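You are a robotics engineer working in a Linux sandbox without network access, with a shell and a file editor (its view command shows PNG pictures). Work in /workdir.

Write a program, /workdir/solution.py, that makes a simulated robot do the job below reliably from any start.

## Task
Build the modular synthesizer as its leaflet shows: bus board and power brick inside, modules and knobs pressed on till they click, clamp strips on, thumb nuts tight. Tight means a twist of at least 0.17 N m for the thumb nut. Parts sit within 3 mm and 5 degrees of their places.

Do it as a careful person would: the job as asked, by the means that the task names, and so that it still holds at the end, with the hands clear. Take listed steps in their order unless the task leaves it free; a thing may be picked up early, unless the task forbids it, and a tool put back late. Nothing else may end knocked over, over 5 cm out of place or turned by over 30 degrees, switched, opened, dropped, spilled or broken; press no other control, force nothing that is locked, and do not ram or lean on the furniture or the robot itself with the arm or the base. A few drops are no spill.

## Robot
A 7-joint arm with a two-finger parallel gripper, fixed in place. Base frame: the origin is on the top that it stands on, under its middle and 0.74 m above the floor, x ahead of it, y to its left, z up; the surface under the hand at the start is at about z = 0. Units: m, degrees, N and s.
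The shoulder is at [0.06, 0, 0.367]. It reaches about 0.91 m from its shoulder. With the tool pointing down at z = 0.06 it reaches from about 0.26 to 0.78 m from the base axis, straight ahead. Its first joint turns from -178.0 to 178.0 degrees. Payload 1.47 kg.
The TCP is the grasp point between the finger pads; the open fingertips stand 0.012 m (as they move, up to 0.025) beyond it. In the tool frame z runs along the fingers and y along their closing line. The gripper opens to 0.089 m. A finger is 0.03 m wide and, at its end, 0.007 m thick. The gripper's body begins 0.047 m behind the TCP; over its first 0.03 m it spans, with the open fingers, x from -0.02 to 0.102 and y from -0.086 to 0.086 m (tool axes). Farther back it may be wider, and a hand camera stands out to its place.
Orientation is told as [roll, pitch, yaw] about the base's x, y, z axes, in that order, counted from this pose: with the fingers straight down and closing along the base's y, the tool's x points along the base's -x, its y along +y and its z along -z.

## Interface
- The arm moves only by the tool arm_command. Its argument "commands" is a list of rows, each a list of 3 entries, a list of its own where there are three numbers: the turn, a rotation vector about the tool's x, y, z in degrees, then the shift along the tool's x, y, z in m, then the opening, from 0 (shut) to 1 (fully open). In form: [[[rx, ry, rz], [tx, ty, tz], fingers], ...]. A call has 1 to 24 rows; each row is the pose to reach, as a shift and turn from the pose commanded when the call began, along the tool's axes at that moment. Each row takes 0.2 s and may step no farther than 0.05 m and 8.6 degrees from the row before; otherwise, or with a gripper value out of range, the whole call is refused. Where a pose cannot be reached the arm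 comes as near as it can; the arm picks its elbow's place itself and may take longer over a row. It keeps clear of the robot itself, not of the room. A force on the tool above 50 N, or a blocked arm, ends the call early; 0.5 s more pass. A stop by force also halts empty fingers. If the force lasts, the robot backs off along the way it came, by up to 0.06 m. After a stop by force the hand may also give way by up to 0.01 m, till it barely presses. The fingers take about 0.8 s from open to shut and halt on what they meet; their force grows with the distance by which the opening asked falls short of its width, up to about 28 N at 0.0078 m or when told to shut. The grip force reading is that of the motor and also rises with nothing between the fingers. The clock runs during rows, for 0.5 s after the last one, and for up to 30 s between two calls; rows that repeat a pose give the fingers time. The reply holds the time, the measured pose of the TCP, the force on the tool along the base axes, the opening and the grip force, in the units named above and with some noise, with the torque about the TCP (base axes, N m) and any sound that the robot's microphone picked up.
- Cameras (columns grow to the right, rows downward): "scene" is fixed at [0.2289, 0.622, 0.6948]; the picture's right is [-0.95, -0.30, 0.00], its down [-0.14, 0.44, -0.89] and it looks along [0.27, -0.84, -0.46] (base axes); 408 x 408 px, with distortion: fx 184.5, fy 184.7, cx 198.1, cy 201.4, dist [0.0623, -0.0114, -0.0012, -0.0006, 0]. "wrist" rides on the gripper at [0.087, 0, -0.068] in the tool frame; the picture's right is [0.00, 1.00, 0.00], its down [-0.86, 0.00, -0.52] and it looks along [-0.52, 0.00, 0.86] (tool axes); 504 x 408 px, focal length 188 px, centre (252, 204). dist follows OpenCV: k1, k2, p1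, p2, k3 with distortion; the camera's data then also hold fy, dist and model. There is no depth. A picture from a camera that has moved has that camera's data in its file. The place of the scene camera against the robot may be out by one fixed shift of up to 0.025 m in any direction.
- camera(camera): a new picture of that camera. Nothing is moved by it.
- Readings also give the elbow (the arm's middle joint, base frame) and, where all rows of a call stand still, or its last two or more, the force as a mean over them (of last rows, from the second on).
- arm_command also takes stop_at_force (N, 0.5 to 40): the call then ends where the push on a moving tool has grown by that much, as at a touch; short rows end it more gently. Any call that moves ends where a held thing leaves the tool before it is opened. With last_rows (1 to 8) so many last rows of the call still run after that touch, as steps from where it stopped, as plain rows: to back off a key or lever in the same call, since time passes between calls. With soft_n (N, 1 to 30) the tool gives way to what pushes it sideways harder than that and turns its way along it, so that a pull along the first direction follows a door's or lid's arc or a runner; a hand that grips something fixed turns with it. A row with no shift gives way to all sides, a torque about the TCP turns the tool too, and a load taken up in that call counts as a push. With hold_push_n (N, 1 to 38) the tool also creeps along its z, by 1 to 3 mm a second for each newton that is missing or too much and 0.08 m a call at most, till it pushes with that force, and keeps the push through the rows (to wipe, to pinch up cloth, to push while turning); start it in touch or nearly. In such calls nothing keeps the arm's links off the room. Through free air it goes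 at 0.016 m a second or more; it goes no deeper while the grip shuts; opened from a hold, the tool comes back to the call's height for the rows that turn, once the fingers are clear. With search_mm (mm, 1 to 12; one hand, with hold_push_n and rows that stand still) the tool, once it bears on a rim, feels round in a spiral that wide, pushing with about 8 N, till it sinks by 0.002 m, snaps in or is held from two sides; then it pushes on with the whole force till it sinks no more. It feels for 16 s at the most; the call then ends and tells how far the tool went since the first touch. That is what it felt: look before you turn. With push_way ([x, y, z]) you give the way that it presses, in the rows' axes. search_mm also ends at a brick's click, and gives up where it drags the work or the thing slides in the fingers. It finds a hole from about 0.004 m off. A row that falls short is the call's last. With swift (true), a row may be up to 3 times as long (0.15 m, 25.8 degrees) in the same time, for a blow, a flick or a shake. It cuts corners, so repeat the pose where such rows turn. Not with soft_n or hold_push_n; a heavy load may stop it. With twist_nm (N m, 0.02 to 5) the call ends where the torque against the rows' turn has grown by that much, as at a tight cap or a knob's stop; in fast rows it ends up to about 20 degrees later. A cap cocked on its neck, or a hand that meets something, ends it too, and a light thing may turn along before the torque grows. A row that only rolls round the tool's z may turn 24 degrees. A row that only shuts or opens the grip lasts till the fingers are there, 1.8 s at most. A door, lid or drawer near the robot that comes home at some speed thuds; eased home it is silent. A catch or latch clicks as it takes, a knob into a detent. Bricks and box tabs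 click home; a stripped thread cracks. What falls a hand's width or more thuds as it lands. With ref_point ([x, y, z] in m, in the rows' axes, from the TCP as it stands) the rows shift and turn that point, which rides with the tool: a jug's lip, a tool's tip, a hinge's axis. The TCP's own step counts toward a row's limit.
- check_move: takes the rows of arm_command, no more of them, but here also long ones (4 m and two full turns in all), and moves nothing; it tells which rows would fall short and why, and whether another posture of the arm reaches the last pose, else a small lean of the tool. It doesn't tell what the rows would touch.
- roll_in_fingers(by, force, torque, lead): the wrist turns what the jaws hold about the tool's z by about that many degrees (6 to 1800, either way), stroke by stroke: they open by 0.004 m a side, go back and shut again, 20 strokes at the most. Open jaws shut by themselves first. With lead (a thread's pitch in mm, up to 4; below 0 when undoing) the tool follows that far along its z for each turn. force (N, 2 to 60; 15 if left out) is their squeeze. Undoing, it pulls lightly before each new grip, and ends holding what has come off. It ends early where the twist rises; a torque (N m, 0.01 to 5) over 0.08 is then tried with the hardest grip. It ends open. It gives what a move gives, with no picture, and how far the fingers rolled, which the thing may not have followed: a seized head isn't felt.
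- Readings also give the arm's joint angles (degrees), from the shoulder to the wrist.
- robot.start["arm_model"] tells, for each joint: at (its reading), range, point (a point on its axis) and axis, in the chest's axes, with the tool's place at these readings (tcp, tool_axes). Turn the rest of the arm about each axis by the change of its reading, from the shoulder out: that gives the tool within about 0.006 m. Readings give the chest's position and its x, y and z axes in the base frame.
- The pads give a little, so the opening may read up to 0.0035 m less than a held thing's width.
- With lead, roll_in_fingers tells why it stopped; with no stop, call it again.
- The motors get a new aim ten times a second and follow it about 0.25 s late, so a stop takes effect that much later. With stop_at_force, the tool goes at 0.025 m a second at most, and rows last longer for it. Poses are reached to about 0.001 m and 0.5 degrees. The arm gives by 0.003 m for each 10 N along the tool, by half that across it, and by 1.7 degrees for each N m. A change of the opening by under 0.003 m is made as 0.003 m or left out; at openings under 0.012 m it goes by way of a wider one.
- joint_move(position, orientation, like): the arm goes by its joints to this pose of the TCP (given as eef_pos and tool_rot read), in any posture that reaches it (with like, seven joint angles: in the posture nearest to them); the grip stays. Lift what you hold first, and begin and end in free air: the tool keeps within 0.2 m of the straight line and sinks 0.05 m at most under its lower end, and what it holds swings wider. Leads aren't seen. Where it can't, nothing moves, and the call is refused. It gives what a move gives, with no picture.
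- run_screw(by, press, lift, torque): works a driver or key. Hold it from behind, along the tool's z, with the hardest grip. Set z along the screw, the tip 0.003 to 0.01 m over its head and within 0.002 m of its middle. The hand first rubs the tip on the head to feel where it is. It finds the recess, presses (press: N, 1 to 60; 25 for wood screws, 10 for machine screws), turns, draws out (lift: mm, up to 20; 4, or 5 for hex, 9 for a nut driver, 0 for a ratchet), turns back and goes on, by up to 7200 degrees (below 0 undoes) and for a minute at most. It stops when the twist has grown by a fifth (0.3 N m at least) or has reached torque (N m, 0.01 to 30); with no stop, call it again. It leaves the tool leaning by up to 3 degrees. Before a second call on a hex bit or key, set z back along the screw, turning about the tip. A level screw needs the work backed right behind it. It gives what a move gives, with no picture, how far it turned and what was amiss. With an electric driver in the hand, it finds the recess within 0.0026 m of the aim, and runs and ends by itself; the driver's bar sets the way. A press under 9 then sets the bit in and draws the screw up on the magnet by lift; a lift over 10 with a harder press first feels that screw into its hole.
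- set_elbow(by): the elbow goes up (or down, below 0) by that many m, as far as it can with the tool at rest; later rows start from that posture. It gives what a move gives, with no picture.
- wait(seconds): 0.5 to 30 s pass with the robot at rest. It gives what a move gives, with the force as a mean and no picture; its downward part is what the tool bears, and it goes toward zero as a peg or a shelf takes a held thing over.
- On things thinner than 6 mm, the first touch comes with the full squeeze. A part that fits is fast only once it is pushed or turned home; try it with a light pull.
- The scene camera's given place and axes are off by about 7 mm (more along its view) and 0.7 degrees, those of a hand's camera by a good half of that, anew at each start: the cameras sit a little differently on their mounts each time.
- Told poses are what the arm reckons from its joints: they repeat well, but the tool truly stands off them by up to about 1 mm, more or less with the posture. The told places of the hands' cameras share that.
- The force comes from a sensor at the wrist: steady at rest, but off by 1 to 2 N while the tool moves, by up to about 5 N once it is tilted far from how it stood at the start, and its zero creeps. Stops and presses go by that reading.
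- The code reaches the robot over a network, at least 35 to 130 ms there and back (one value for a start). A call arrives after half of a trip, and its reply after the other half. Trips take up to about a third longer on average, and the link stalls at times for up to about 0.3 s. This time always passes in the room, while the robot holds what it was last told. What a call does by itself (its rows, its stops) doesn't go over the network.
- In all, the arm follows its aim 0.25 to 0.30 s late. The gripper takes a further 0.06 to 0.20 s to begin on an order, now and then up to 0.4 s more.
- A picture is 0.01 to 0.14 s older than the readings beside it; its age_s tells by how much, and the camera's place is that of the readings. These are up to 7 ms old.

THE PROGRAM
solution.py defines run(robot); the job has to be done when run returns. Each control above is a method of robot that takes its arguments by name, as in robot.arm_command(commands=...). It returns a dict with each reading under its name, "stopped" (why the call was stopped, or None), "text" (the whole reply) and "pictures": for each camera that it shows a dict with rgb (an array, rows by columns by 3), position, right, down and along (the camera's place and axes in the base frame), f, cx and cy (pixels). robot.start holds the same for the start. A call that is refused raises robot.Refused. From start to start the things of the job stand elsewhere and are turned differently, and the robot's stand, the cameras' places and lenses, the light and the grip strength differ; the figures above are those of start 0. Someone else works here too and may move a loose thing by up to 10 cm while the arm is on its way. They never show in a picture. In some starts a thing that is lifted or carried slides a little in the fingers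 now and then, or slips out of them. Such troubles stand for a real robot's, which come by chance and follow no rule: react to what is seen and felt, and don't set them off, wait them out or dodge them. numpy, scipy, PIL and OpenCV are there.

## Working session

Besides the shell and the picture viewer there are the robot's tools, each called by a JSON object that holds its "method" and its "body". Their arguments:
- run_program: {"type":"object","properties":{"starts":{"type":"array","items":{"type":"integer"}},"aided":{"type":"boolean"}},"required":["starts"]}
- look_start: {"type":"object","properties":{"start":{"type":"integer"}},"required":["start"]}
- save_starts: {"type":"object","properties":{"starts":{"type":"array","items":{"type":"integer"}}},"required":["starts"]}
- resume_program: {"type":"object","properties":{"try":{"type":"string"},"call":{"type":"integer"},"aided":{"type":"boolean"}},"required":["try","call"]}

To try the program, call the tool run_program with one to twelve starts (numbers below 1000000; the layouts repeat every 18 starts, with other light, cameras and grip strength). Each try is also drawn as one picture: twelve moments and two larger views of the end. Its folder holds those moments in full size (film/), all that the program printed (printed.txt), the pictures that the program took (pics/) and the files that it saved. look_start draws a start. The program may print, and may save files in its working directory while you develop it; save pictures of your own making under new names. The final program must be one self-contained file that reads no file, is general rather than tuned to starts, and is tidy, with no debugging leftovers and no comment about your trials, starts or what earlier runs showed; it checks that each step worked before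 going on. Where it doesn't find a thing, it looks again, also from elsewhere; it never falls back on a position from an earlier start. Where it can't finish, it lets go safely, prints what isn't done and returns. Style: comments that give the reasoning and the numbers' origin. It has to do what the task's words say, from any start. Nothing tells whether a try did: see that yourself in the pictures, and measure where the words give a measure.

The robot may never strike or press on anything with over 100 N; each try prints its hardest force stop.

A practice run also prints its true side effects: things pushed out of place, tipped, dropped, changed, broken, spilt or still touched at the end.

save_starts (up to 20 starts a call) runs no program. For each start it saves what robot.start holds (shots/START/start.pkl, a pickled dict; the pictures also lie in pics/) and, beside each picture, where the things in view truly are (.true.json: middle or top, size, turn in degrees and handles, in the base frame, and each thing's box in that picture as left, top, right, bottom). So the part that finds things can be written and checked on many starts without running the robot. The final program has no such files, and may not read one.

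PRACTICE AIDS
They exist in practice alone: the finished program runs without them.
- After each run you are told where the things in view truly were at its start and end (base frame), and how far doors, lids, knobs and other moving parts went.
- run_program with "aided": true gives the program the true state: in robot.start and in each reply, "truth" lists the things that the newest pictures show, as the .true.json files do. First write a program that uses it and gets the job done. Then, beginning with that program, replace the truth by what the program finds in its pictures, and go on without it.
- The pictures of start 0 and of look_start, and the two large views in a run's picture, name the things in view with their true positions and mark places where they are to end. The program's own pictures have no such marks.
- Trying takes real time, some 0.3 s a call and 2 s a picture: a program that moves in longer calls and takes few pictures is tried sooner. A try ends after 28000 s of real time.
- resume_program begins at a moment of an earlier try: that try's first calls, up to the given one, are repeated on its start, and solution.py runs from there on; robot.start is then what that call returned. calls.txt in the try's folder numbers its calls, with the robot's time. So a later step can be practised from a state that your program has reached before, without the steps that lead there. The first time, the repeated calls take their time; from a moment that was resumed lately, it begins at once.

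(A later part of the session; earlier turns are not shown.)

View /workdir/v/s0.png

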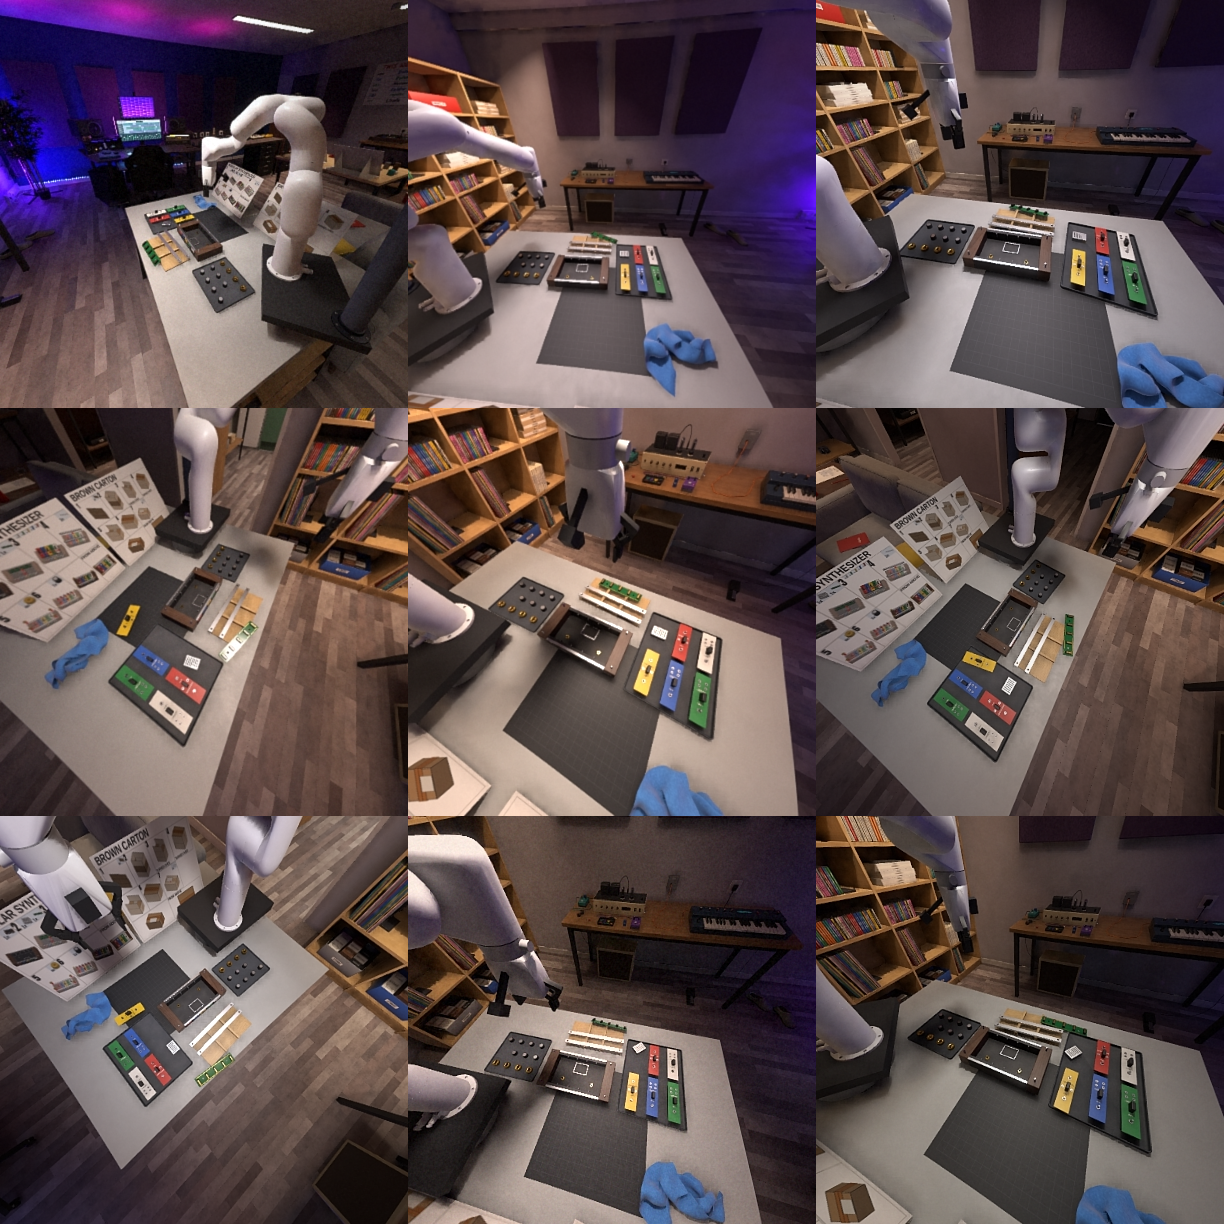

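```bash
cd /workdir; cat > dev/base0.py <<'EOF'
import numpy as np, pickle, os
from scipy.spatial.transform import Rotation as Rot
R0 = np.diag([-1.0, 1.0, -1.0])
def rot(rpy): return Rot.from_euler('xyz', rpy, degrees=True).as_matrix() @ R0
def rpy(R): return Rot.from_matrix(R @ R0).as_euler('xyz', degrees=True)
CAMP = np.array([0.087, 0, -0.068])
CAMR = np.array([[0,1,0],[-0.854,0,-0.5203],[-0.5203,0,0.854]]).T  # columns right, down, along in tool axes
class Arm:
    def __init__(s, robot):
        s.r = robot; s.take(robot.start); s.g = 1.0; s.n = 0
    def take(s, d):
        s.d = d; s.p = np.array(d['eef_pos']); s.R = rot(d['tool_rot']); return d
    def move(s, p, R=None, g=None, step=0.045, **kw):
        p = np.array(p, float); R = s.R if R is None else R
        if g is not None: s.g = g
        for _ in range(4):
            t = s.R.T @ (p - s.p); w = Rot.from_matrix(s.R.T @ R).as_rotvec(degrees=True)
            n = max(1, int(np.ceil(max(np.linalg.norm(t)/step, np.linalg.norm(w)/8.0))))
            rows = [[list(map(float,w*k/n)), list(map(float,t*k/n)), s.g] for k in range(1, min(n,24)+1)]
            d = s.take(s.r.arm_command(commands=rows, **kw))
            if n <= 24 or d['stopped']: break
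        if d['stopped'] or np.linalg.norm(s.p-p) > 0.003: print('move', p, '->', s.p, d['stopped'])
        return d
    def view(s, target, az, el, dist):
        """camera looks at target, heading az, looking down by el"""
        a, e = np.radians([az, el])
        along = np.array([np.cos(a)*np.cos(e), np.sin(a)*np.cos(e), -np.sin(e)])
        right = np.array([-np.sin(a), np.cos(a), 0]); down = np.cross(along, right)
        R = np.stack([right, down, along], 1) @ CAMR.T
        R = Rot.from_matrix(R).as_matrix()
        s.move(np.array(target) - dist*along - R @ CAMP, R)
    def snap(s, name=None, cam='wrist'):
        d = s.r.camera(camera=cam)
        s.n += 1
        pickle.dump((d, s.d), open(f'snap_{s.n:03d}_{name}.pkl', 'wb'))
        return d
EOF
cat dev/base0.py > solution.py; cat >> solution.py <<'EOF'
def run(robot):
    a = Arm(robot)
    print(os.getcwd(), robot.start.keys())
    d = a.move([0.45,-0.28,0.33])
    print(d.keys(), d['text'], list(d['pictures']))
    # over the case, camera straight down
    a.view([0.474,-0.163,0.03], 45, 90, 0.22); d=a.snap('case'); print(d.keys(), d['text']); print(d.get('truth'))
    a.view([0.62,-0.04,0.02], 45, 90, 0.2); a.snap('rest')
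    a.view([0.32,0.06,0.01], 45, 90, 0.2); d=a.snap('knobs'); print(d.get('truth'))
    a.view([0.66,-0.32,0.03], -45, 70, 0.2); a.snap('mods')
    a.view([0.622,-0.327,0.03], -45, 60, 0.15); a.snap('mods2')
    a.move([0.45,-0.35,0.35], rot([0,0,0]))
    print(a.d['text'])
    for k,s in enumerate([0.1,0.3]):
        c = np.array([0.29,-0.505,0]) + s*np.array([.707,-.707,0]) + 0.08*np.array([-.707,-.707,0]) + [0,0,0.13]
        a.view(c, 45, 130, 0.28); a.snap('leaf'); print(a.d['text'])
    a.snap('scene','scene')
EOF
```

```text
(no output)
```

{"method": "run_program", "body": {"starts": [16], "aided": true}}

```text
start 16: the program ran to its end; ended at 21 s after 17 calls; force stops 0; side effects: none; picture: runs/002_start16/film.png
truly, at the start (base frame, m): synthesizer case middle [0.474, -0.163, 0.034], turned 135.0 degrees; bus board middle [0.632, 0.019, 0.025], turned 131.0 degrees; power brick middle [0.722, -0.227, 0.013], turned 135.0 degrees; clamp strip middle [0.591, -0.017, 0.022], turned 131.0 degrees; clamp strip middle [0.555, -0.048, 0.022], turned 131.0 degrees; red oscillator module middle [0.776, -0.28, 0.026], turned 135.0 degrees; blue filter module middle [0.676, -0.38, 0.026], turned 135.0 degrees; yellow envelope module middle [0.622, -0.327, 0.026], turned 135.0 degrees; white mixer module middle [0.83, -0.334, 0.026], turned 135.0 degrees; green delay module middle [0.73, -0.434, 0.026], turned 135.0 degrees; thumb nut middle [0.309, -0.033, 0.011], turned 135.0 degrees; thumb nut middle [0.274, 0.002, 0.011], turned 135.0 degrees; thumb nut middle [0.238, 0.038, 0.011], turned 135.0 degrees; thumb nut middle [0.203, 0.073, 0.011], turned 135.0 degrees; encoder knob middle [0.387, 0.045, 0.013], turned 135.0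 degrees; encoder knob middle [0.351, 0.08, 0.013], turned 135.0 degrees
truly, at the end (base frame, m): synthesizer case middle [0.474, -0.163, 0.034], turned 135.0 degrees; bus board middle [0.632, 0.019, 0.025], turned 131.0 degrees; power brick middle [0.722, -0.227, 0.013], turned 135.0 degrees; clamp strip middle [0.591, -0.017, 0.022], turned 131.0 degrees; clamp strip middle [0.555, -0.048, 0.022], turned 131.0 degrees; red oscillator module middle [0.776, -0.28, 0.026], turned 135.0 degrees; blue filter module middle [0.676, -0.38, 0.026], turned 135.0 degrees; yellow envelope module middle [0.622, -0.327, 0.026], turned 135.0 degrees; white mixer module middle [0.83, -0.334, 0.026], turned 135.0 degrees; green delay module middle [0.73, -0.434, 0.026], turned 135.0 degrees; thumb nut middle [0.309, -0.033, 0.011], turned 135.0 degrees; thumb nut middle [0.274, 0.002, 0.011], turned 135.0 degrees; encoder knob middle [0.387, 0.045, 0.013], turned 135.0 degrees; encoder knob middle [0.351, 0.08, 0.013], turned 135.0 degrees; encoder knob middle [0.313, 0.041, 0.013], turned 135.0 degrees; encoder knob middle [0.348, 0.006, 0.013], turned 135.0 degrees
.238, 0.038, 0.011], 'size': [0.024, 0.024, 0.014], 'yaw': 135.0, 'tilt': 0, 'foot_top_z': [0.004, 0.018]}, {'name': 'thumb nut', 'centre': [0.203, 0.073, 0.011], 'size': [0.024, 0.024, 0.014], 'yaw': 135.0, 'tilt': 0, 'foot_top_z': [0.004, 0.018]}, {'name': 'encoder knob', 'centre': [0.387, 0.045, 0.013], 'size': [0.02, 0.02, 0.017], 'yaw': 135.0, 'tilt': 0, 'foot_top_z': [0.004, 0.021]}, {'name': 'encoder knob', 'centre': [0.351, 0.08, 0.013], 'size': [0.02, 0.02, 0.017], 'yaw': 135.0, 'tilt': 0, 'foot_top_z': [0.004, 0.021]}]
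move [ 0.66248142 -0.32248142  0.13414425] -> [ 0.6548 -0.3133  0.1326] None
move [ 0.45 -0.35  0.35] -> [ 0.4527 -0.3497  0.3461] None
time_s: 17.8
eef_pos: [0.4527, -0.3497, 0.3461]
tool_rot: [-0.2, -0.7, -1.1]
ft_force: [-0.3, -0.1, 0.1]
moment: [0.02, -0.02, 0.0]
width: 0.0889
finger_force: 0.0
joint angles: [89.6, -93.5, -52.2, 95.6, -90.4, 127.3, -175.2]
elbow: [0.099, -0.2949, 0.3808]
out of reach, approached as far as the arm can: row 8 (row 8: joint 7 at its end (1 is at the shoulder); short by 0.006 m and 1.0 degrees)
joints allow a turn about the tool's z of: [350.0, 0.0]
chest position: [-0.0, -0.0, 0.3668]
chest axes: [[1.0, -0.0001, 0.0], [0.0001, 1.0, 0.0], [0.0, 0.0, 1.0]]
move [ 0.40551734 -0.53088266  0.24031658] -> [ 0.4528 -0.3496  0.344 ] None
time_s: 19.4
eef_pos: [0.4528, -0.3496, 0.344]
tool_rot: [-0.3, -0.1, -1.1]
ft_force: [-0.3, -0.2, 0.0]
moment: [0.04, -0.02, -0.01]
width: 0.0889
finger_force: 0.1
joint angles: [88.9, -92.2, -53.7, 95.3, -89.2, 126.3, -175.2]
elbow: [0.0969, -0.2949, 0.387]
out of reach, approached as far as the arm can: row 1 (row 1: joint 7 at its end (1 is at the shoulder); short by 0.02 m and 8.0 degrees)
joints allow a turn about the tool's z of: [350.0, 0.0]
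chest position: [0.0001, -0.0, 0.3668]
chest axes: [[1.0, 0.0, 0.0], [0.0, 1.0, 0.0], [0.0, 0.0, 1.0]]
move [ 0.54691734 -0.67228266  0.24031658] -> [ 0.4529 -0.3497  0.3442] None
time_s: 20.4
eef_pos: [0.4529, -0.3497, 0.3442]
tool_rot: [-0.3, -0.1, -1.1]
ft_force: [-0.3, -0.3, 0.0]
moment: [0.04, -0.02, 0.0]
width: 0.0889
finger_force: 0.0
joint angles: [88.9, -92.3, -53.7, 95.4, -89.3, 126.3, -175.2]
elbow: [0.0969, -0.295, 0.386]
out of reach, approached as far as the arm can: row 1 (row 1: joint 7 at its end (1 is at the shoulder); short by 0.032 m and 8.0 degrees)
joints allow a turn about the tool's z of: [350.0, 0.0]
chest position: [0.0001, -0.0, 0.3668]
chest axes: [[1.0, 0.0, 0.0], [0.0, 1.0, 0.0], [0.0, 0.0, 1.0]]
```

```bash
cd /workdir; ls runs; ls -la runs/002_start16 runs/002_start16/*/ | head -70; cat runs/002_start16/calls.txt; cut -c1-400 runs/002_start16/printed.txt | head -50
```

```text
002_start16
runs/002_start16:
total 5696
drwxr-xr-x 4 agent agent   4096 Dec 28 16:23 .
drwxr-xr-x 3 agent agent   4096 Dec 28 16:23 ..
-rw-r--r-- 1 agent agent    318 Jan  1  1970 calls.txt
drwxr-xr-x 2 agent agent   4096 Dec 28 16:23 film
-rw-r--r-- 1 agent agent 901684 Jan  1  1970 film.png
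drwxr-xr-x 2 agent agent   4096 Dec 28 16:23 pics
-rw-r--r-- 1 agent agent   7736 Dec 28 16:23 printed.txt
-rw-r--r-- 1 agent agent 622963 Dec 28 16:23 snap_001_case.pkl
-rw-r--r-- 1 agent agent 622970 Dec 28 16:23 snap_002_rest.pkl
-rw-r--r-- 1 agent agent 622688 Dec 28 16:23 snap_003_knobs.pkl
-rw-r--r-- 1 agent agent 623178 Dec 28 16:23 snap_004_mods.pkl
-rw-r--r-- 1 agent agent 623178 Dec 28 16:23 snap_005_mods2.pkl
-rw-r--r-- 1 agent agent 623220 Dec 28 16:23 snap_006_leaf.pkl
-rw-r--r-- 1 agent agent 622964 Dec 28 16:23 snap_007_leaf.pkl
-rw-r--r-- 1 agent agent 505574 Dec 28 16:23 snap_008_scene.pkl
-rw-r--r-- 1 agent agent   2849 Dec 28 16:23 solution.py

runs/002_start16/film/:
total 2448
drwxr-xr-x 2 agent agent   4096 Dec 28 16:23 .
drwxr-xr-x 4 agent agent   4096 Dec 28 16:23 ..
-rw-r--r-- 1 agent agent 210661 Jan  1  1970 00_0s.png
-rw-r--r-- 1 agent agent 210661 Jan  1  1970 01_0s.png
-rw-r--r-- 1 agent agent 200151 Jan  1  1970 02_5s.png
-rw-r--r-- 1 agent agent 200151 Jan  1  1970 03_5s.png
-rw-r--r-- 1 agent agent 199344 Jan  1  1970 04_13s.png
-rw-r--r-- 1 agent agent 199344 Jan  1  1970 05_13s.png
-rw-r--r-- 1 agent agent 199946 Jan  1  1970 06_19s.png
-rw-r--r-- 1 agent agent 199946 Jan  1  1970 07_19s.png
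-rw-r--r-- 1 agent agent 214867 Jan  1  1970 08_21s.png
-rw-r--r-- 1 agent agent 214867 Jan  1  1970 09_21s.png
-rw-r--r-- 1 agent agent 214906 Jan  1  1970 10_21s.png
-rw-r--r-- 1 agent agent 214906 Jan  1  1970 11_21s.png

runs/002_start16/pics/:
total 3088
drwxr-xr-x 2 agent agent   4096 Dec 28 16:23 .
drwxr-xr-x 4 agent agent   4096 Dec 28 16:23 ..
-rw-r--r-- 1 agent agent    277 Jan  1  1970 000_scene.json
-rw-r--r-- 1 agent agent 256819 Jan  1  1970 000_scene.png
-rw-r--r-- 1 agent agent    194 Jan  1  1970 000_wrist.json
-rw-r--r-- 1 agent agent 323468 Jan  1  1970 000_wrist.png
-rw-r--r-- 1 agent agent    197 Jan  1  1970 004_wrist.json
-rw-r--r-- 1 agent agent 327954 Jan  1  1970 004_wrist.png
-rw-r--r-- 1 agent agent    200 Jan  1  1970 006_wrist.json
-rw-r--r-- 1 agent agent 328049 Jan  1  1970 006_wrist.png
-rw-r--r-- 1 agent agent    199 Jan  1  1970 008_wrist.json
-rw-r--r-- 1 agent agent 295525 Jan  1  1970 008_wrist.png
-rw-r--r-- 1 agent agent    201 Jan  1  1970 011_wrist.json
-rw-r--r-- 1 agent agent 309732 Jan  1  1970 011_wrist.png
-rw-r--r-- 1 agent agent    199 Jan  1  1970 013_wrist.json
-rw-r--r-- 1 agent agent 301733 Jan  1  1970 013_wrist.png
-rw-r--r-- 1 agent agent    198 Jan  1  1970 017_wrist.json
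-rw-r--r-- 1 agent agent 343731 Jan  1  1970 017_wrist.png
-rw-r--r-- 1 agent agent    198 Jan  1  1970 019_wrist.json
-rw-r--r-- 1 agent agent 344441 Jan  1  1970 019_wrist.png
-rw-r--r-- 1 agent agent    276 Jan  1  1970 020_scene.json
-rw-r--r-- 1 agent agent 259734 Jan  1  1970 020_scene.png
1 3.2 s arm_command
2 5.4 s arm_command
3 5.5 s camera
4 6.6 s arm_command
5 6.7 s camera
6 9.7 s arm_command
7 9.8 s camera
8 13.3 s arm_command
9 13.4 s camera
10 15.4 s arm_command
11 15.5 s camera
12 17.8 s arm_command
13 19.4 s arm_command
14 19.6 s camera
15 20.4 s arm_command
16 20.5 s camera
17 20.6 s camera
/workdir/runs/002_start16 dict_keys(['stopped', 'text', 'time_s', 'eef_pos', 'tool_rot', 'ft_force', 'moment', 'width', 'finger_force', 'joint angles', 'elbow', 'chest position', 'chest axes', 'truth', 'pictures', 'arm_model'])
dict_keys(['stopped', 'text', 'time_s', 'eef_pos', 'tool_rot', 'ft_force', 'moment', 'width', 'finger_force', 'joint angles', 'elbow', "joints allow a turn about the tool's z of", 'chest position', 'chest axes', 'truth', 'pictures']) time_s: 3.2
eef_pos: [0.4505, -0.2793, 0.3308]
tool_rot: [0.0, -0.1, 0.0]
ft_force: [0.1, 0.2, 0.1]
moment: [-0.02, 0.02, -0.01]
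width: 0.0889
finger_force: 0.1
joint angles: [71.1, -59.4, -76.2, 109.4, -56.8, 91.3, -175.3]
elbow: [0.029, -0.2491, 0.5269]
joints allow a turn about the tool's z of: [360.0, 0.0]
chest position: [0.0001, -0.0, 0.3668]
chest axes: [[1.0, 0.0, 0.0], [0.0, 1.0, 0.0], [0.0, 0.0, 1.0]] []
move [ 0.50151851 -0.13548149  0.14666335] -> [ 0.4752 -0.2066  0.2326] None
dict_keys(['stopped', 'text', 'taken', 'truth', 'pictures']) taken
[{'name': 'synthesizer case', 'centre': [0.474, -0.163, 0.034], 'size': [0.28, 0.145, 0.068], 'yaw': 135.0, 'tilt': 0, 'foot_top_z': [0.0, 0.068]}, {'name': 'bus board', 'centre': [0.632, 0.019, 0.025], 'size': [0.185, 0.04, 0.013], 'yaw': 131.0, 'tilt': 0, 'foot_top_z': [0.018, 0.031]}, {'name': 'power brick', 'centre': [0.722, -0.227, 0.013], 'size': [0.05, 0.036, 0.018], 'yaw': 135.0, 'tilt': 0
move [ 0.64751851 -0.01248149  0.11666335] -> [ 0.5111 -0.1636  0.2071] None
[{'name': 'synthesizer case', 'centre': [0.474, -0.163, 0.034], 'size': [0.28, 0.145, 0.068], 'yaw': 135.0, 'tilt': 0, 'foot_top_z': [0.0, 0.068]}, {'name': 'bus board', 'centre': [0.632, 0.019, 0.025], 'size': [0.185, 0.04, 0.013], 'yaw': 131.0, 'tilt': 0, 'foot_top_z': [0.018, 0.031]}, {'name': 'power brick', 'centre': [0.722, -0.227, 0.013], 'size': [0.05, 0.036, 0.018], 'yaw': 135.0, 'tilt': 0
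move [ 0.66248142 -0.32248142  0.13414425] -> [ 0.6548 -0.3133  0.1326] None
move [ 0.45 -0.35  0.35] -> [ 0.4527 -0.3497  0.3461] None
time_s: 17.8
eef_pos: [0.4527, -0.3497, 0.3461]
tool_rot: [-0.2, -0.7, -1.1]
ft_force: [-0.3, -0.1, 0.1]
moment: [0.02, -0.02, 0.0]
width: 0.0889
finger_force: 0.0
joint angles: [89.6, -93.5, -52.2, 95.6, -90.4, 127.3, -175.2]
elbow: [0.099, -0.2949, 0.3808]
out of reach, approached as far as the arm can: row 8 (row 8: joint 7 at its end (1 is at the shoulder); short by 0.006 m and 1.0 degrees)
joints allow a turn about the tool's z of: [350.0, 0.0]
chest position: [-0.0, -0.0, 0.3668]
chest axes: [[1.0, -0.0001, 0.0], [0.0001, 1.0, 0.0], [0.0, 0.0, 1.0]]
move [ 0.40551734 -0.53088266  0.24031658] -> [ 0.4528 -0.3496  0.344 ] None
time_s: 19.4
eef_pos: [0.4528, -0.3496, 0.344]
tool_rot: [-0.3, -0.1, -1.1]
ft_force: [-0.3, -0.2, 0.0]
moment: [0.04, -0.02, -0.01]
width: 0.0889
finger_force: 0.1
joint angles: [88.9, -92.2, -53.7, 95.3, -89.2, 126.3, -175.2]
elbow: [0.0969, -0.2949, 0.387]
out of reach, approached as far as the arm can: row 1 (row 1: joint 7 at its end (1 is at the shoulder); short by 0.02 m and 8.0 degrees)
joints allow a turn about the tool's z of: [350.0, 0.0]
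chest position: [0.0001, -0.0, 0.3668]
chest axes: [[1.0, 0.0, 0.0], [0.0, 1.0, 0.0], [0.0, 0.0, 1.0]]
move [ 0.54691734 -0.67228266  0.24031658] -> [ 0.4529 -0.3497  0.3442] None
time_s: 20.4
eef_pos: [0.4529, -0.3497, 0.3442]
```

```bash
cd /workdir; cat > dev/mos.py <<'EOF'
import sys, numpy as np
from PIL import Image
# usage: mos.py out cols scale files...
out, cols, sc = sys.argv[1], int(sys.argv[2]), float(sys.argv[3])
ims=[Image.open(f).convert('RGB') for f in sys.argv[4:]]
ims=[i.resize((int(i.width*sc),int(i.height*sc)),Image.LANCZOS) for i in ims]
w=max(i.width for i in ims); h=max(i.height for i in ims)
M=Image.new('RGB',(w*cols,h*((len(ims)+cols-1)//cols)))
for k,i in enumerate(ims): M.paste(i,(w*(k%cols),h*(k//cols)))
M.save(out)
EOF
P=runs/002_start16/pics; python3 dev/mos.py v/a.png 2 1.5 $P/004_wrist.png $P/008_wrist.png $P/011_wrist.png $P/013_wrist.png
```

```text
(no output)
```

View /workdir/v/a.png

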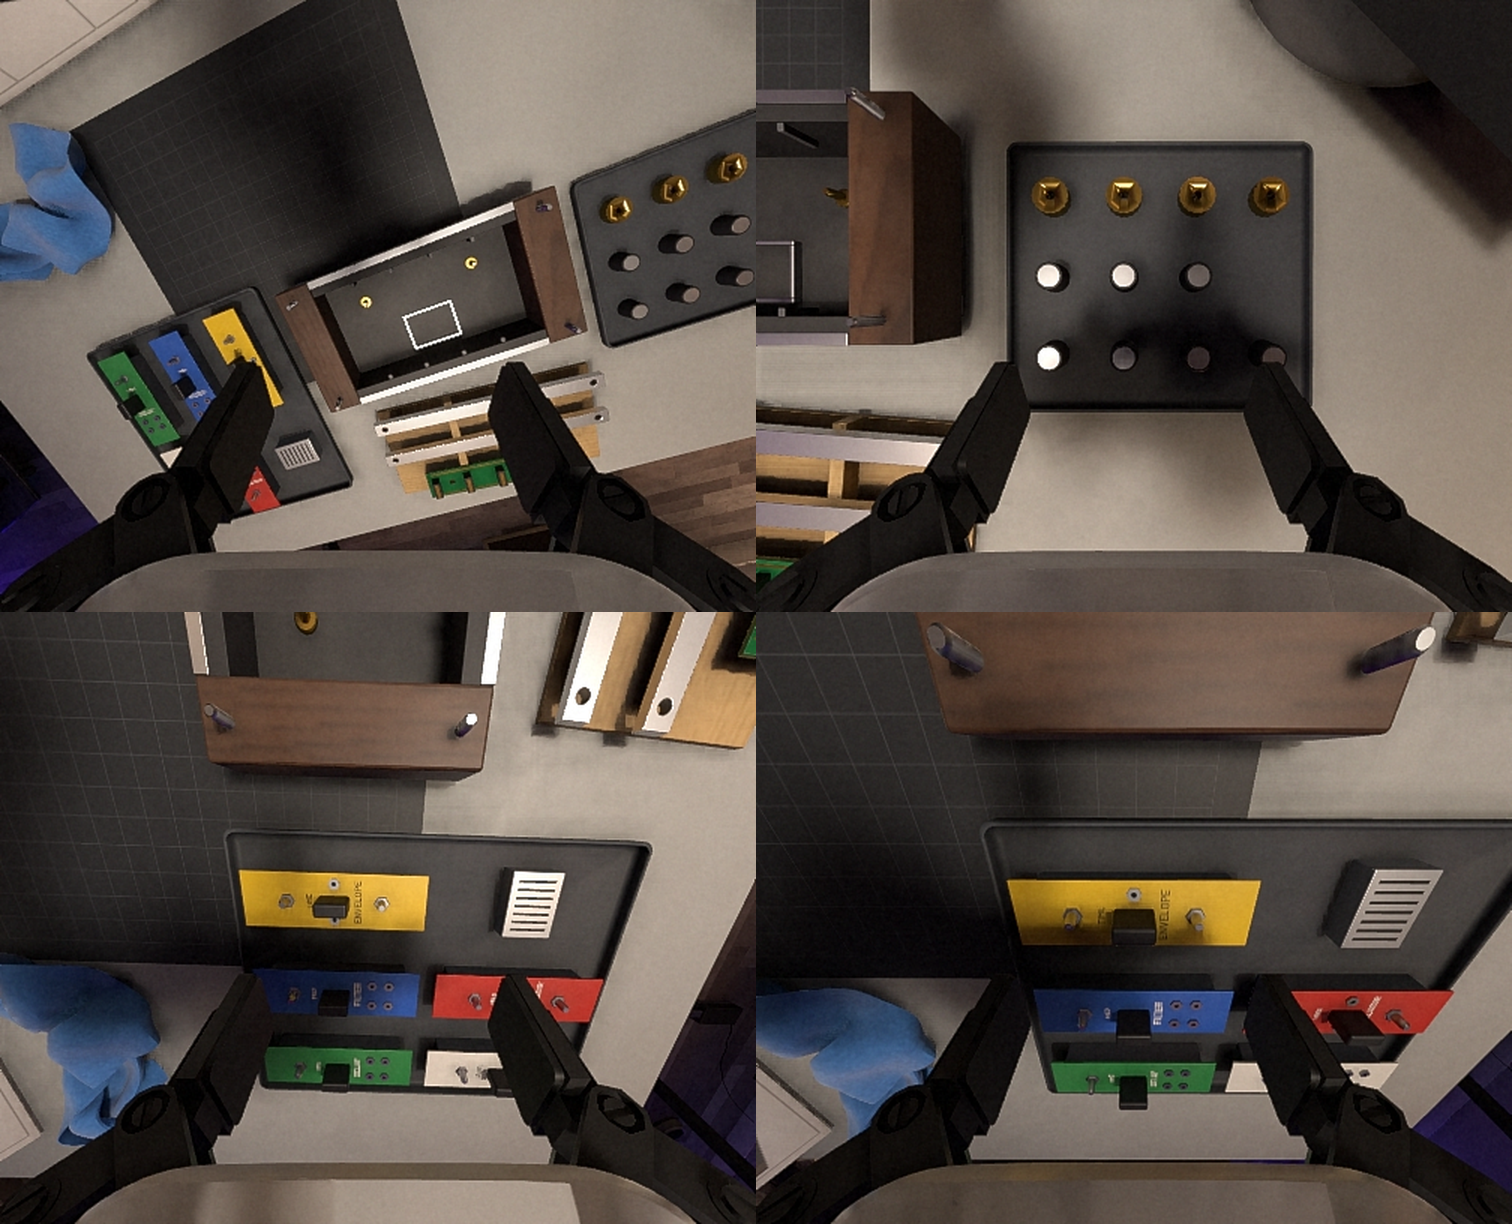

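```bash
cd /workdir; cat >> dev/base0.py <<'EOF'
class Kin:
    def __init__(s, start):
        m = start['arm_model']; s.q0 = np.radians(m['at']); s.lim = np.radians(m['range'])
        C = np.array(start['chest axes']).T; c = np.array(start['chest position'])
        s.pt = np.array(m['point']) @ C.T + c; s.ax = np.array(m['axis']) @ C.T
        s.ax /= np.linalg.norm(s.ax, axis=1)[:, None]
        s.tcp = C @ np.array(m['tcp']) + c; s.R = Rot.from_matrix(C @ np.array(m['tool_axes']).T).as_matrix()
    def fk(s, q):
        R = np.eye(3); t = np.zeros(3); P = []; A = []
        Rs = Rot.from_rotvec(s.ax * (q - s.q0)[:, None]).as_matrix()
        for i in range(7):
            P.append(R @ s.pt[i] + t); A.append(R @ s.ax[i])
            t = t + R @ (s.pt[i] - Rs[i] @ s.pt[i]); R = R @ Rs[i]
        return R @ s.tcp + t, R @ s.R, np.array(P), np.array(A)
    def ik(s, p, R, q, W=np.array([1,1,.3,1,1,1,1.])):
        q = np.array(q, float)
        for it in range(100):
            tp, tR, P, A = s.fk(q)
            e = np.r_[p - tp, 0.3*Rot.from_matrix(R @ tR.T).as_rotvec()]
            if np.linalg.norm(e) < 1e-4: break
            J = np.r_[np.cross(A, tp - P).T, 0.3*A.T] * W
            dq = W * (J.T @ np.linalg.solve(J @ J.T + 1e-4*np.eye(6), e))
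            q = np.clip(q + dq * min(1, 0.3/np.abs(dq).max()), s.lim[:,0], s.lim[:,1])
        return q, np.linalg.norm(e)
    def natural(s, p, R):
        az = np.arctan2(p[1], p[0]-0.06); best = None
        for j7 in (0, -2, 2):
            q, e = s.ik(p, R, [az, 0.1, 0, 1.3, 0, 1.2, j7])
            if best is None or e < best[1]-1e-4: best = q, e
        return best
def jmove(a, p, R):
    q, e = a.k.natural(np.array(p), R)
    print('jmove', np.round(p,3), np.round(np.degrees(q)), round(e,4))
    try:
        d = a.take(a.r.joint_move(position=list(map(float,p)), orientation=list(map(float,rpy(R))), like=list(map(float,np.degrees(q)))))
        print('   ', d['time_s'], d['eef_pos'], d['joint angles'], d['stopped'])
    except a.r.Refused as ex: print('refused', ex)
def viewpose(target, az, el, dist):
    a, e = np.radians([az, el])
    along = np.array([np.cos(a)*np.cos(e), np.sin(a)*np.cos(e), -np.sin(e)])
    right = np.array([-np.sin(a), np.cos(a), 0]); down = np.cross(along, right)
    R = Rot.from_matrix(np.stack([right, down, along], 1) @ CAMR.T).as_matrix()
    return np.array(target) - dist*along - R @ CAMP, R
EOF
cat dev/base0.py > solution.py; cat >> solution.py <<'EOF'
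def run(robot):
    a = Arm(robot); a.k = Kin(robot.start)
    def v(t,az,el,d,name):
        jmove(a,*viewpose(t,az,el,d)); a.snap(name)
    jmove(a,[0.45,-0.1,0.3], rot([0,0,180]))
    v([0.474,-0.163,0.03], 225, 90, 0.22,'case')
    v([0.474,-0.163,0.03], 135, 90, 0.22,'case')
    v([0.474,-0.163,0.03], 225, 50, 0.2,'case')
    v([0.62,-0.0,0.02], 225, 90, 0.2,'rest')
    v([0.72,-0.34,0.03], 135, 100, 0.22,'mods')
    jmove(a,[0.5,-0.4,0.3], rot([0,0,225]))
    for k,s in enumerate([0.12,0.33]):
        c = np.array([0.29,-0.505,0]) + s*np.array([.707,-.707,0]) + 0.08*np.array([-.707,-.707,0]) + [0,0,0.13]
        v(c, 225, 45, 0.28,'leaf')
    a.snap('scene','scene')
EOF
```

```text
(no output)
```

{"method": "run_program", "body": {"starts": [16]}}

```text
start 16: the program ran to its end; ended at 31 s after 17 calls; force stops 0; side effects: none; picture: runs/003_start16/film.png
truly, at the start (base frame, m): synthesizer case middle [0.474, -0.163, 0.034], turned 135.0 degrees; bus board middle [0.632, 0.019, 0.025], turned 131.0 degrees; power brick middle [0.722, -0.227, 0.013], turned 135.0 degrees; clamp strip middle [0.591, -0.017, 0.022], turned 131.0 degrees; clamp strip middle [0.555, -0.048, 0.022], turned 131.0 degrees; red oscillator module middle [0.776, -0.28, 0.026], turned 135.0 degrees; blue filter module middle [0.676, -0.38, 0.026], turned 135.0 degrees; yellow envelope module middle [0.622, -0.327, 0.026], turned 135.0 degrees; white mixer module middle [0.83, -0.334, 0.026], turned 135.0 degrees; green delay module middle [0.73, -0.434, 0.026], turned 135.0 degrees; thumb nut middle [0.309, -0.033, 0.011], turned 135.0 degrees; thumb nut middle [0.274, 0.002, 0.011], turned 135.0 degrees; thumb nut middle [0.238, 0.038, 0.011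], turned 135.0 degrees; thumb nut middle [0.203, 0.073, 0.011], turned 135.0 degrees; encoder knob middle [0.387, 0.045, 0.013], turned 135.0 degrees; encoder knob middle [0.351, 0.08, 0.013], turned 135.0 degrees
truly, at the end (base frame, m): synthesizer case middle [0.474, -0.163, 0.034], turned 135.0 degrees; red oscillator module middle [0.776, -0.28, 0.026], turned 135.0 degrees; thumb nut middle [0.309, -0.033, 0.011], turned 135.0 degrees; thumb nut middle [0.274, 0.002, 0.011], turned 135.0 degrees; thumb nut middle [0.238, 0.038, 0.011], turned 135.0 degrees; thumb nut middle [0.203, 0.073, 0.011], turned 135.0 degrees; synthesizer leaflet middle [0.369, -0.696, 0.133], turned 137.0 degrees; polishing cloth middle [0.577, -0.607, 0.017], its own corners [[0.681, -0.662, 0.003], [0.614, -0.586, 0.001], [0.479, -0.649, 0.001], [0.599, -0.553, 0.001]], 29% lying open
jmove [ 0.45 -0.1   0.3 ] [-14. -11.  -0. 133.  -0.  58. -14.] 0.0001
    3.3 [0.4499, -0.1004, 0.2997] [-12.8, -11.1, -1.7, 133.5, -0.2, 57.5, -14.2] None
jmove [ 0.446 -0.191  0.147] [ -34.   13.   -3.  138.   56.   39. -129.] 0.0
    6.4 [0.4461, -0.1904, 0.1467] [-35.1, 12.6, -1.6, 137.8, 55.8, 39.0, -129.0] None
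jmove [ 0.446 -0.135  0.147] [ -29.    6.    6.  148. -105.   12.  125.] 0.0
    12.3 [0.4465, -0.1356, 0.1471] [-28.2, 5.5, 5.6, 148.4, -105.0, 12.3, 124.3] None
jmove [ 0.497 -0.14   0.129] [-15.  20.  -0. 127. -12.  38. -50.] 0.0
    16.7 [0.497, -0.14, 0.1289] [-15.8, 19.9, 0.5, 126.9, -12.7, 37.9, -50.0] None
jmove [ 0.592 -0.028  0.117] [  -7.   27.    0.  123.   71.   26. -116.] 0.0
    19.2 [0.5925, -0.0277, 0.1164] [-8.8, 27.0, 2.1, 123.4, 70.1, 25.0, -116.1] None
jmove [ 0.679 -0.299  0.138] [-19.  44. -11.  97. -82.   6. 100.] 0.0
    24.4 [0.6786, -0.2984, 0.1385] [-18.3, 43.8, -12.5, 96.9, -81.4, 5.1, 100.0] None
jmove [ 0.5 -0.4  0.3] [-43.  25.   1.  88.  -0.  67. -87.] 0.0
    29.0 [0.5001, -0.3999, 0.3006] [-43.9, 25.3, 2.2, 87.6, -1.2, 67.0, -86.5] None
jmove [ 0.387 -0.578  0.282] [-57.  39.   1.  70. -15.  69. -96.] 0.0
    30.2 [0.3861, -0.5785, 0.282] [-56.6, 39.6, 0.4, 69.5, -14.2, 69.1, -96.4] None
jmove [ 0.536 -0.726  0.282] [-51.  62.  -5.  36.  -7.  74. -98.] 0.1291
refused it found no way there; nothing moved
```

```bash
cd /workdir; P=runs/003_start16/pics; ls $P/*.png; F=($P/*wrist.png); python3 dev/mos.py v/a.png 2 1.5 ${F[1]} ${F[3]} ${F[4]} ${F[5]}; python3 dev/mos.py v/b.png 1 3 ${F[6]}
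```

```text
runs/003_start16/pics/000_scene.png
runs/003_start16/pics/000_wrist.png
runs/003_start16/pics/004_wrist.png
runs/003_start16/pics/007_wrist.png
runs/003_start16/pics/009_wrist.png
runs/003_start16/pics/012_wrist.png
runs/003_start16/pics/015_wrist.png
runs/003_start16/pics/019_wrist.png
runs/003_start16/pics/021_wrist.png
runs/003_start16/pics/022_scene.png
```

View /workdir/v/a.png

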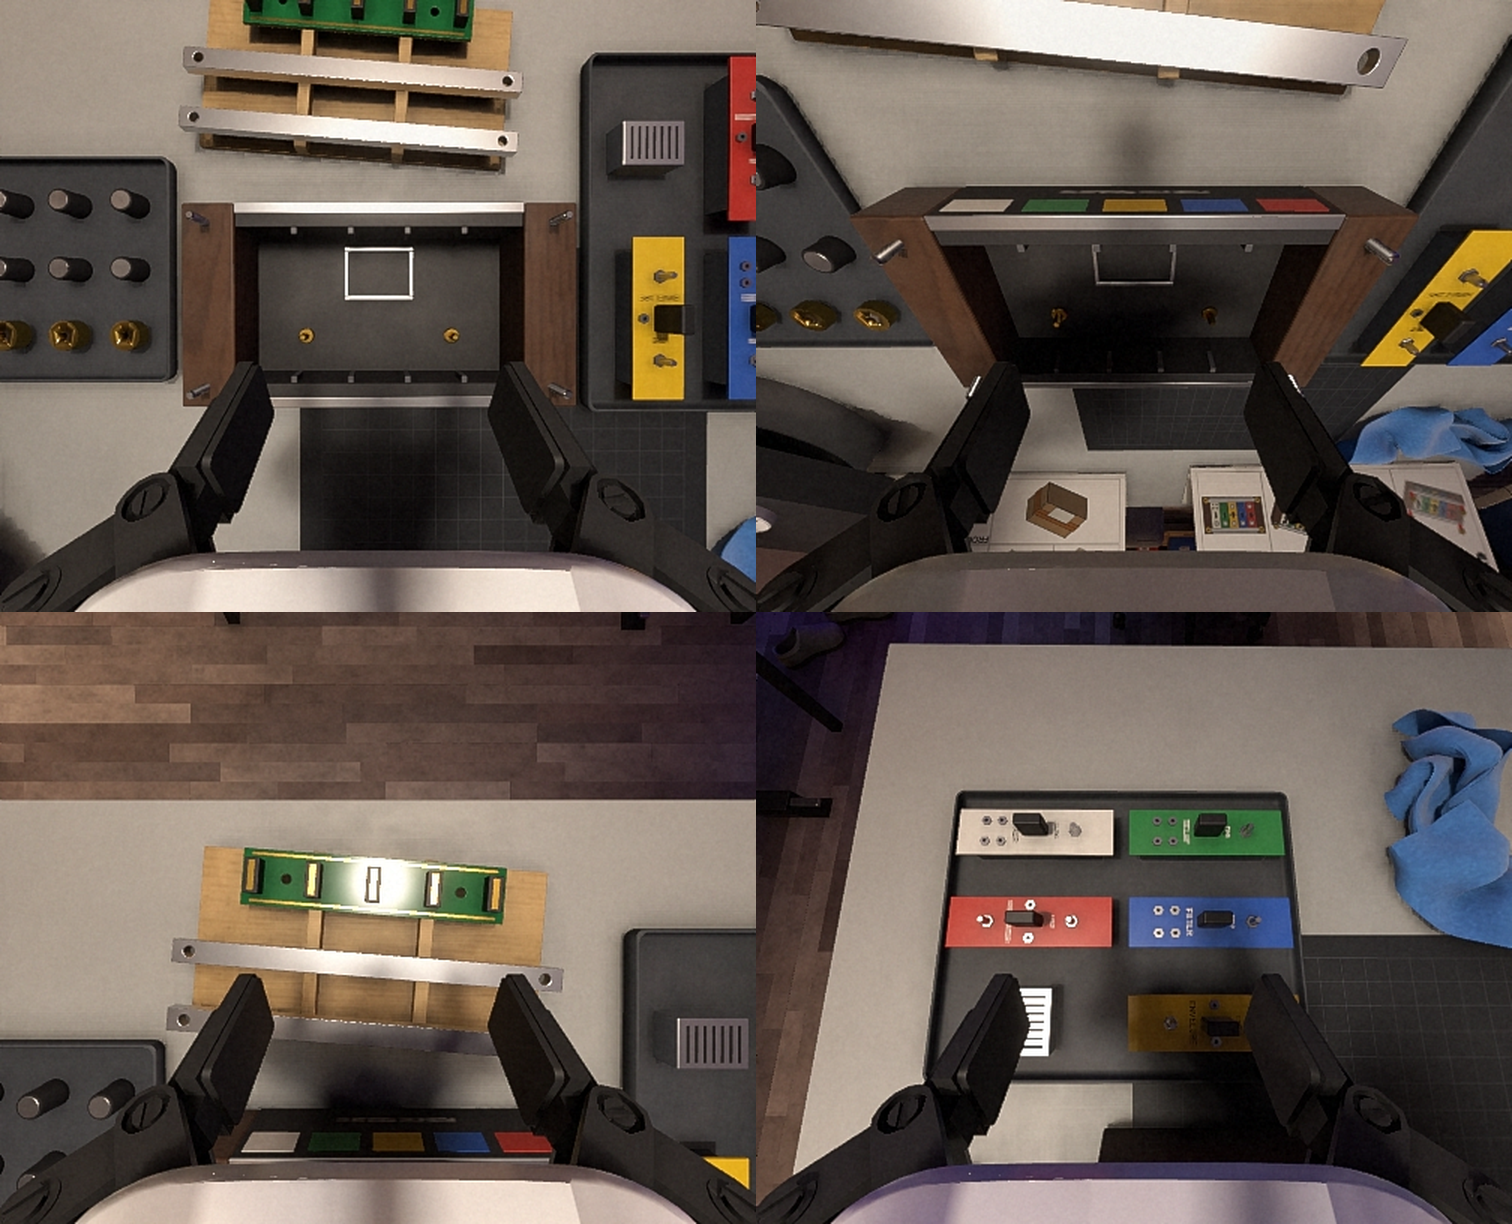

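View /workdir/v/b.png

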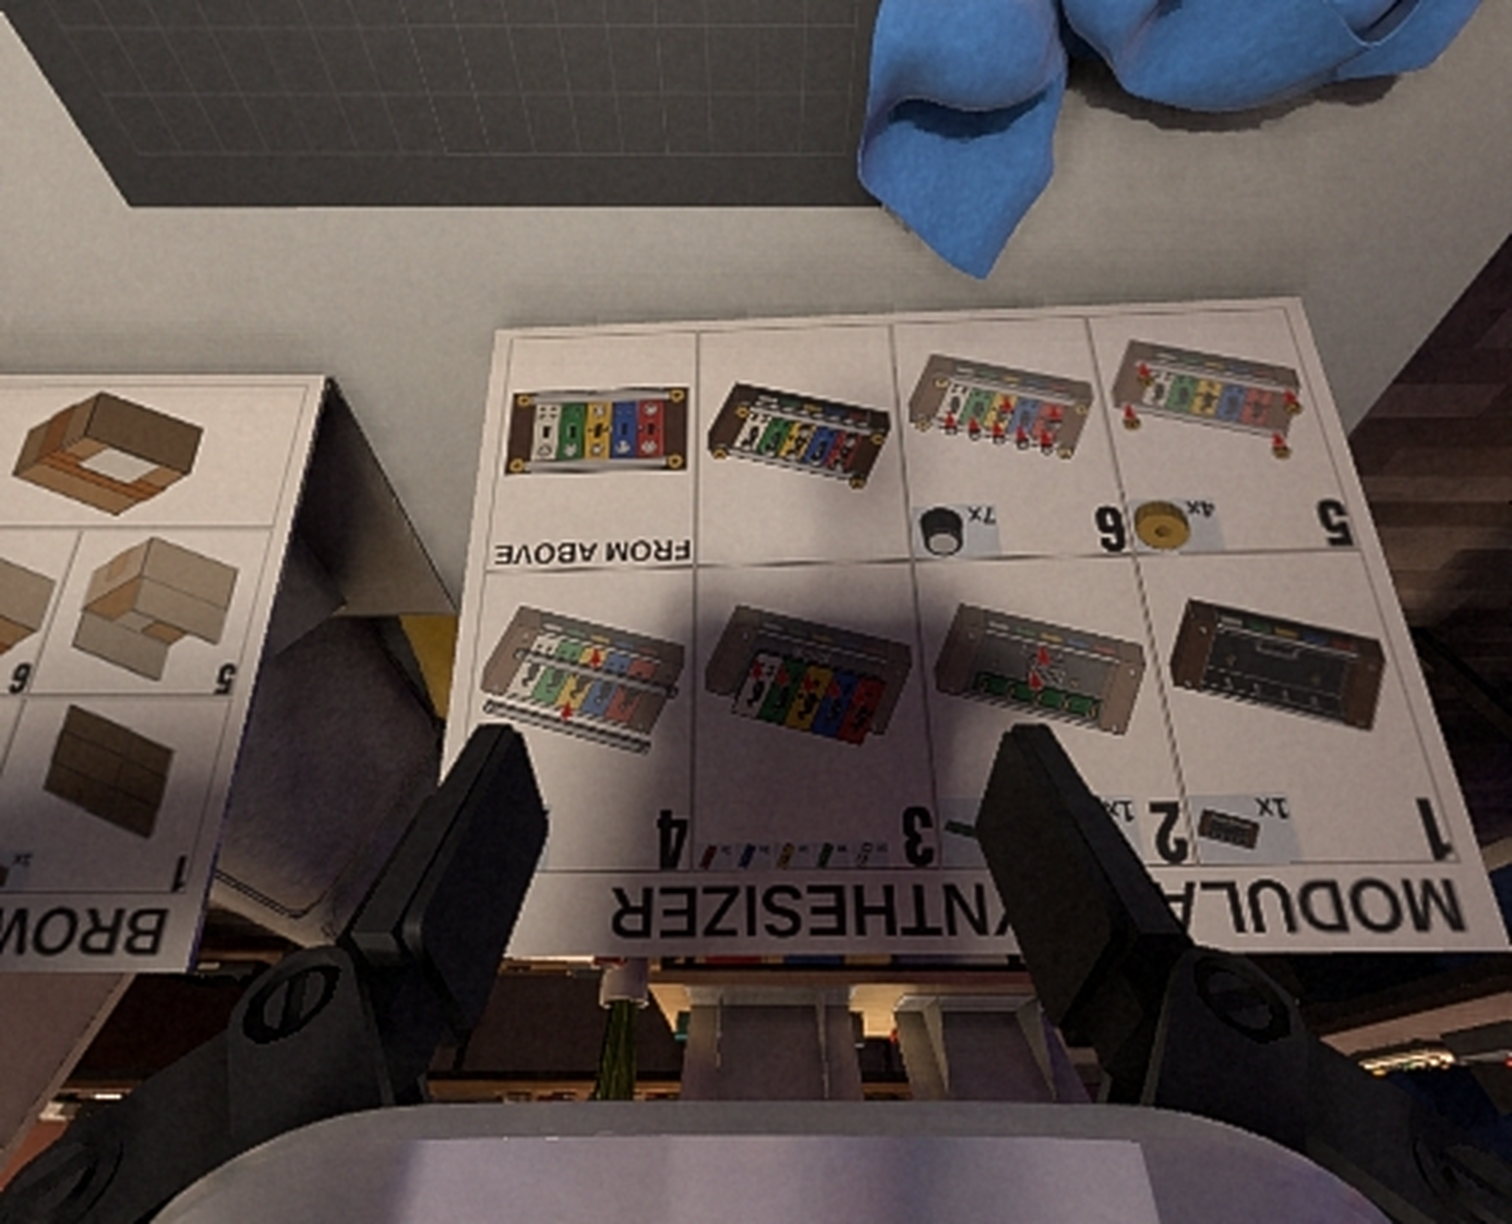

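```bash
cd /workdir; cat dev/base0.py > solution.py; cat >> solution.py <<'EOF'
def run(robot):
    a = Arm(robot); a.k = Kin(robot.start)
    def v(t,az,el,d,name):
        p,R = viewpose(t,az,el,d)
        if a.p[2] < 0.2: a.move(np.r_[a.p[:2],0.2])
        jmove(a,np.r_[p[:2],max(0.2,p[2])],R)
        if np.linalg.norm(a.p[:2]-p[:2])>0.01: return
        a.move(p,R); robot.wait(seconds=0.5); robot.camera(camera='wrist'); print('PIC',name,az,el,d)
    C=[0.22,-0.35,0.03]
    for az in (180,90,0,270): v(C,az,85,0.2,'case')
    for az in (180,90,0): v(C,az,50,0.2,'case')
    v([0.22,-0.35,0.01],180,90,0.17,'casein')
    v([0.22,-0.35,0.03],180,30,0.2,'casefront')
    v([0.464,-0.37,0.02],180,90,0.14,'bus')
    v([0.464,-0.37,0.02],180,35,0.12,'bus')
    v([0.464,-0.40,0.02],90,40,0.15,'bus')
    v([0.40,-0.37,0.02],180,90,0.18,'strips')
    v([0.209,-0.571,0.03],90,90,0.15,'yellow')
    v([0.209,-0.61,0.03],0,90,0.15,'yellow')
    v([0.209,-0.6,0.03],0,35,0.16,'yellow')
    v([0.35,-0.61,0.03],180,90,0.15,'red')
    v([0.35,-0.61,0.03],180,45,0.15,'red')
    v([0.28,-0.68,0.03],90,95,0.16,'far')
    v([0.27,-0.1,0.01],180,90,0.15,'knob')
    v([0.29,-0.1,0.01],180,35,0.12,'knob')
    v([0.22,-0.12,0.01],180,58,0.14,'nut')
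    v([0.2,-0.14,0.01],90,75,0.17,'nut')
    jmove(a,[0.2,-0.5,0.3], rot([0,0,180]))
    for y in (-0.62,-0.72):
        v([-0.17,y,0.08],180,50,0.19,'leaf')
EOF
```

```text
(no output)
```

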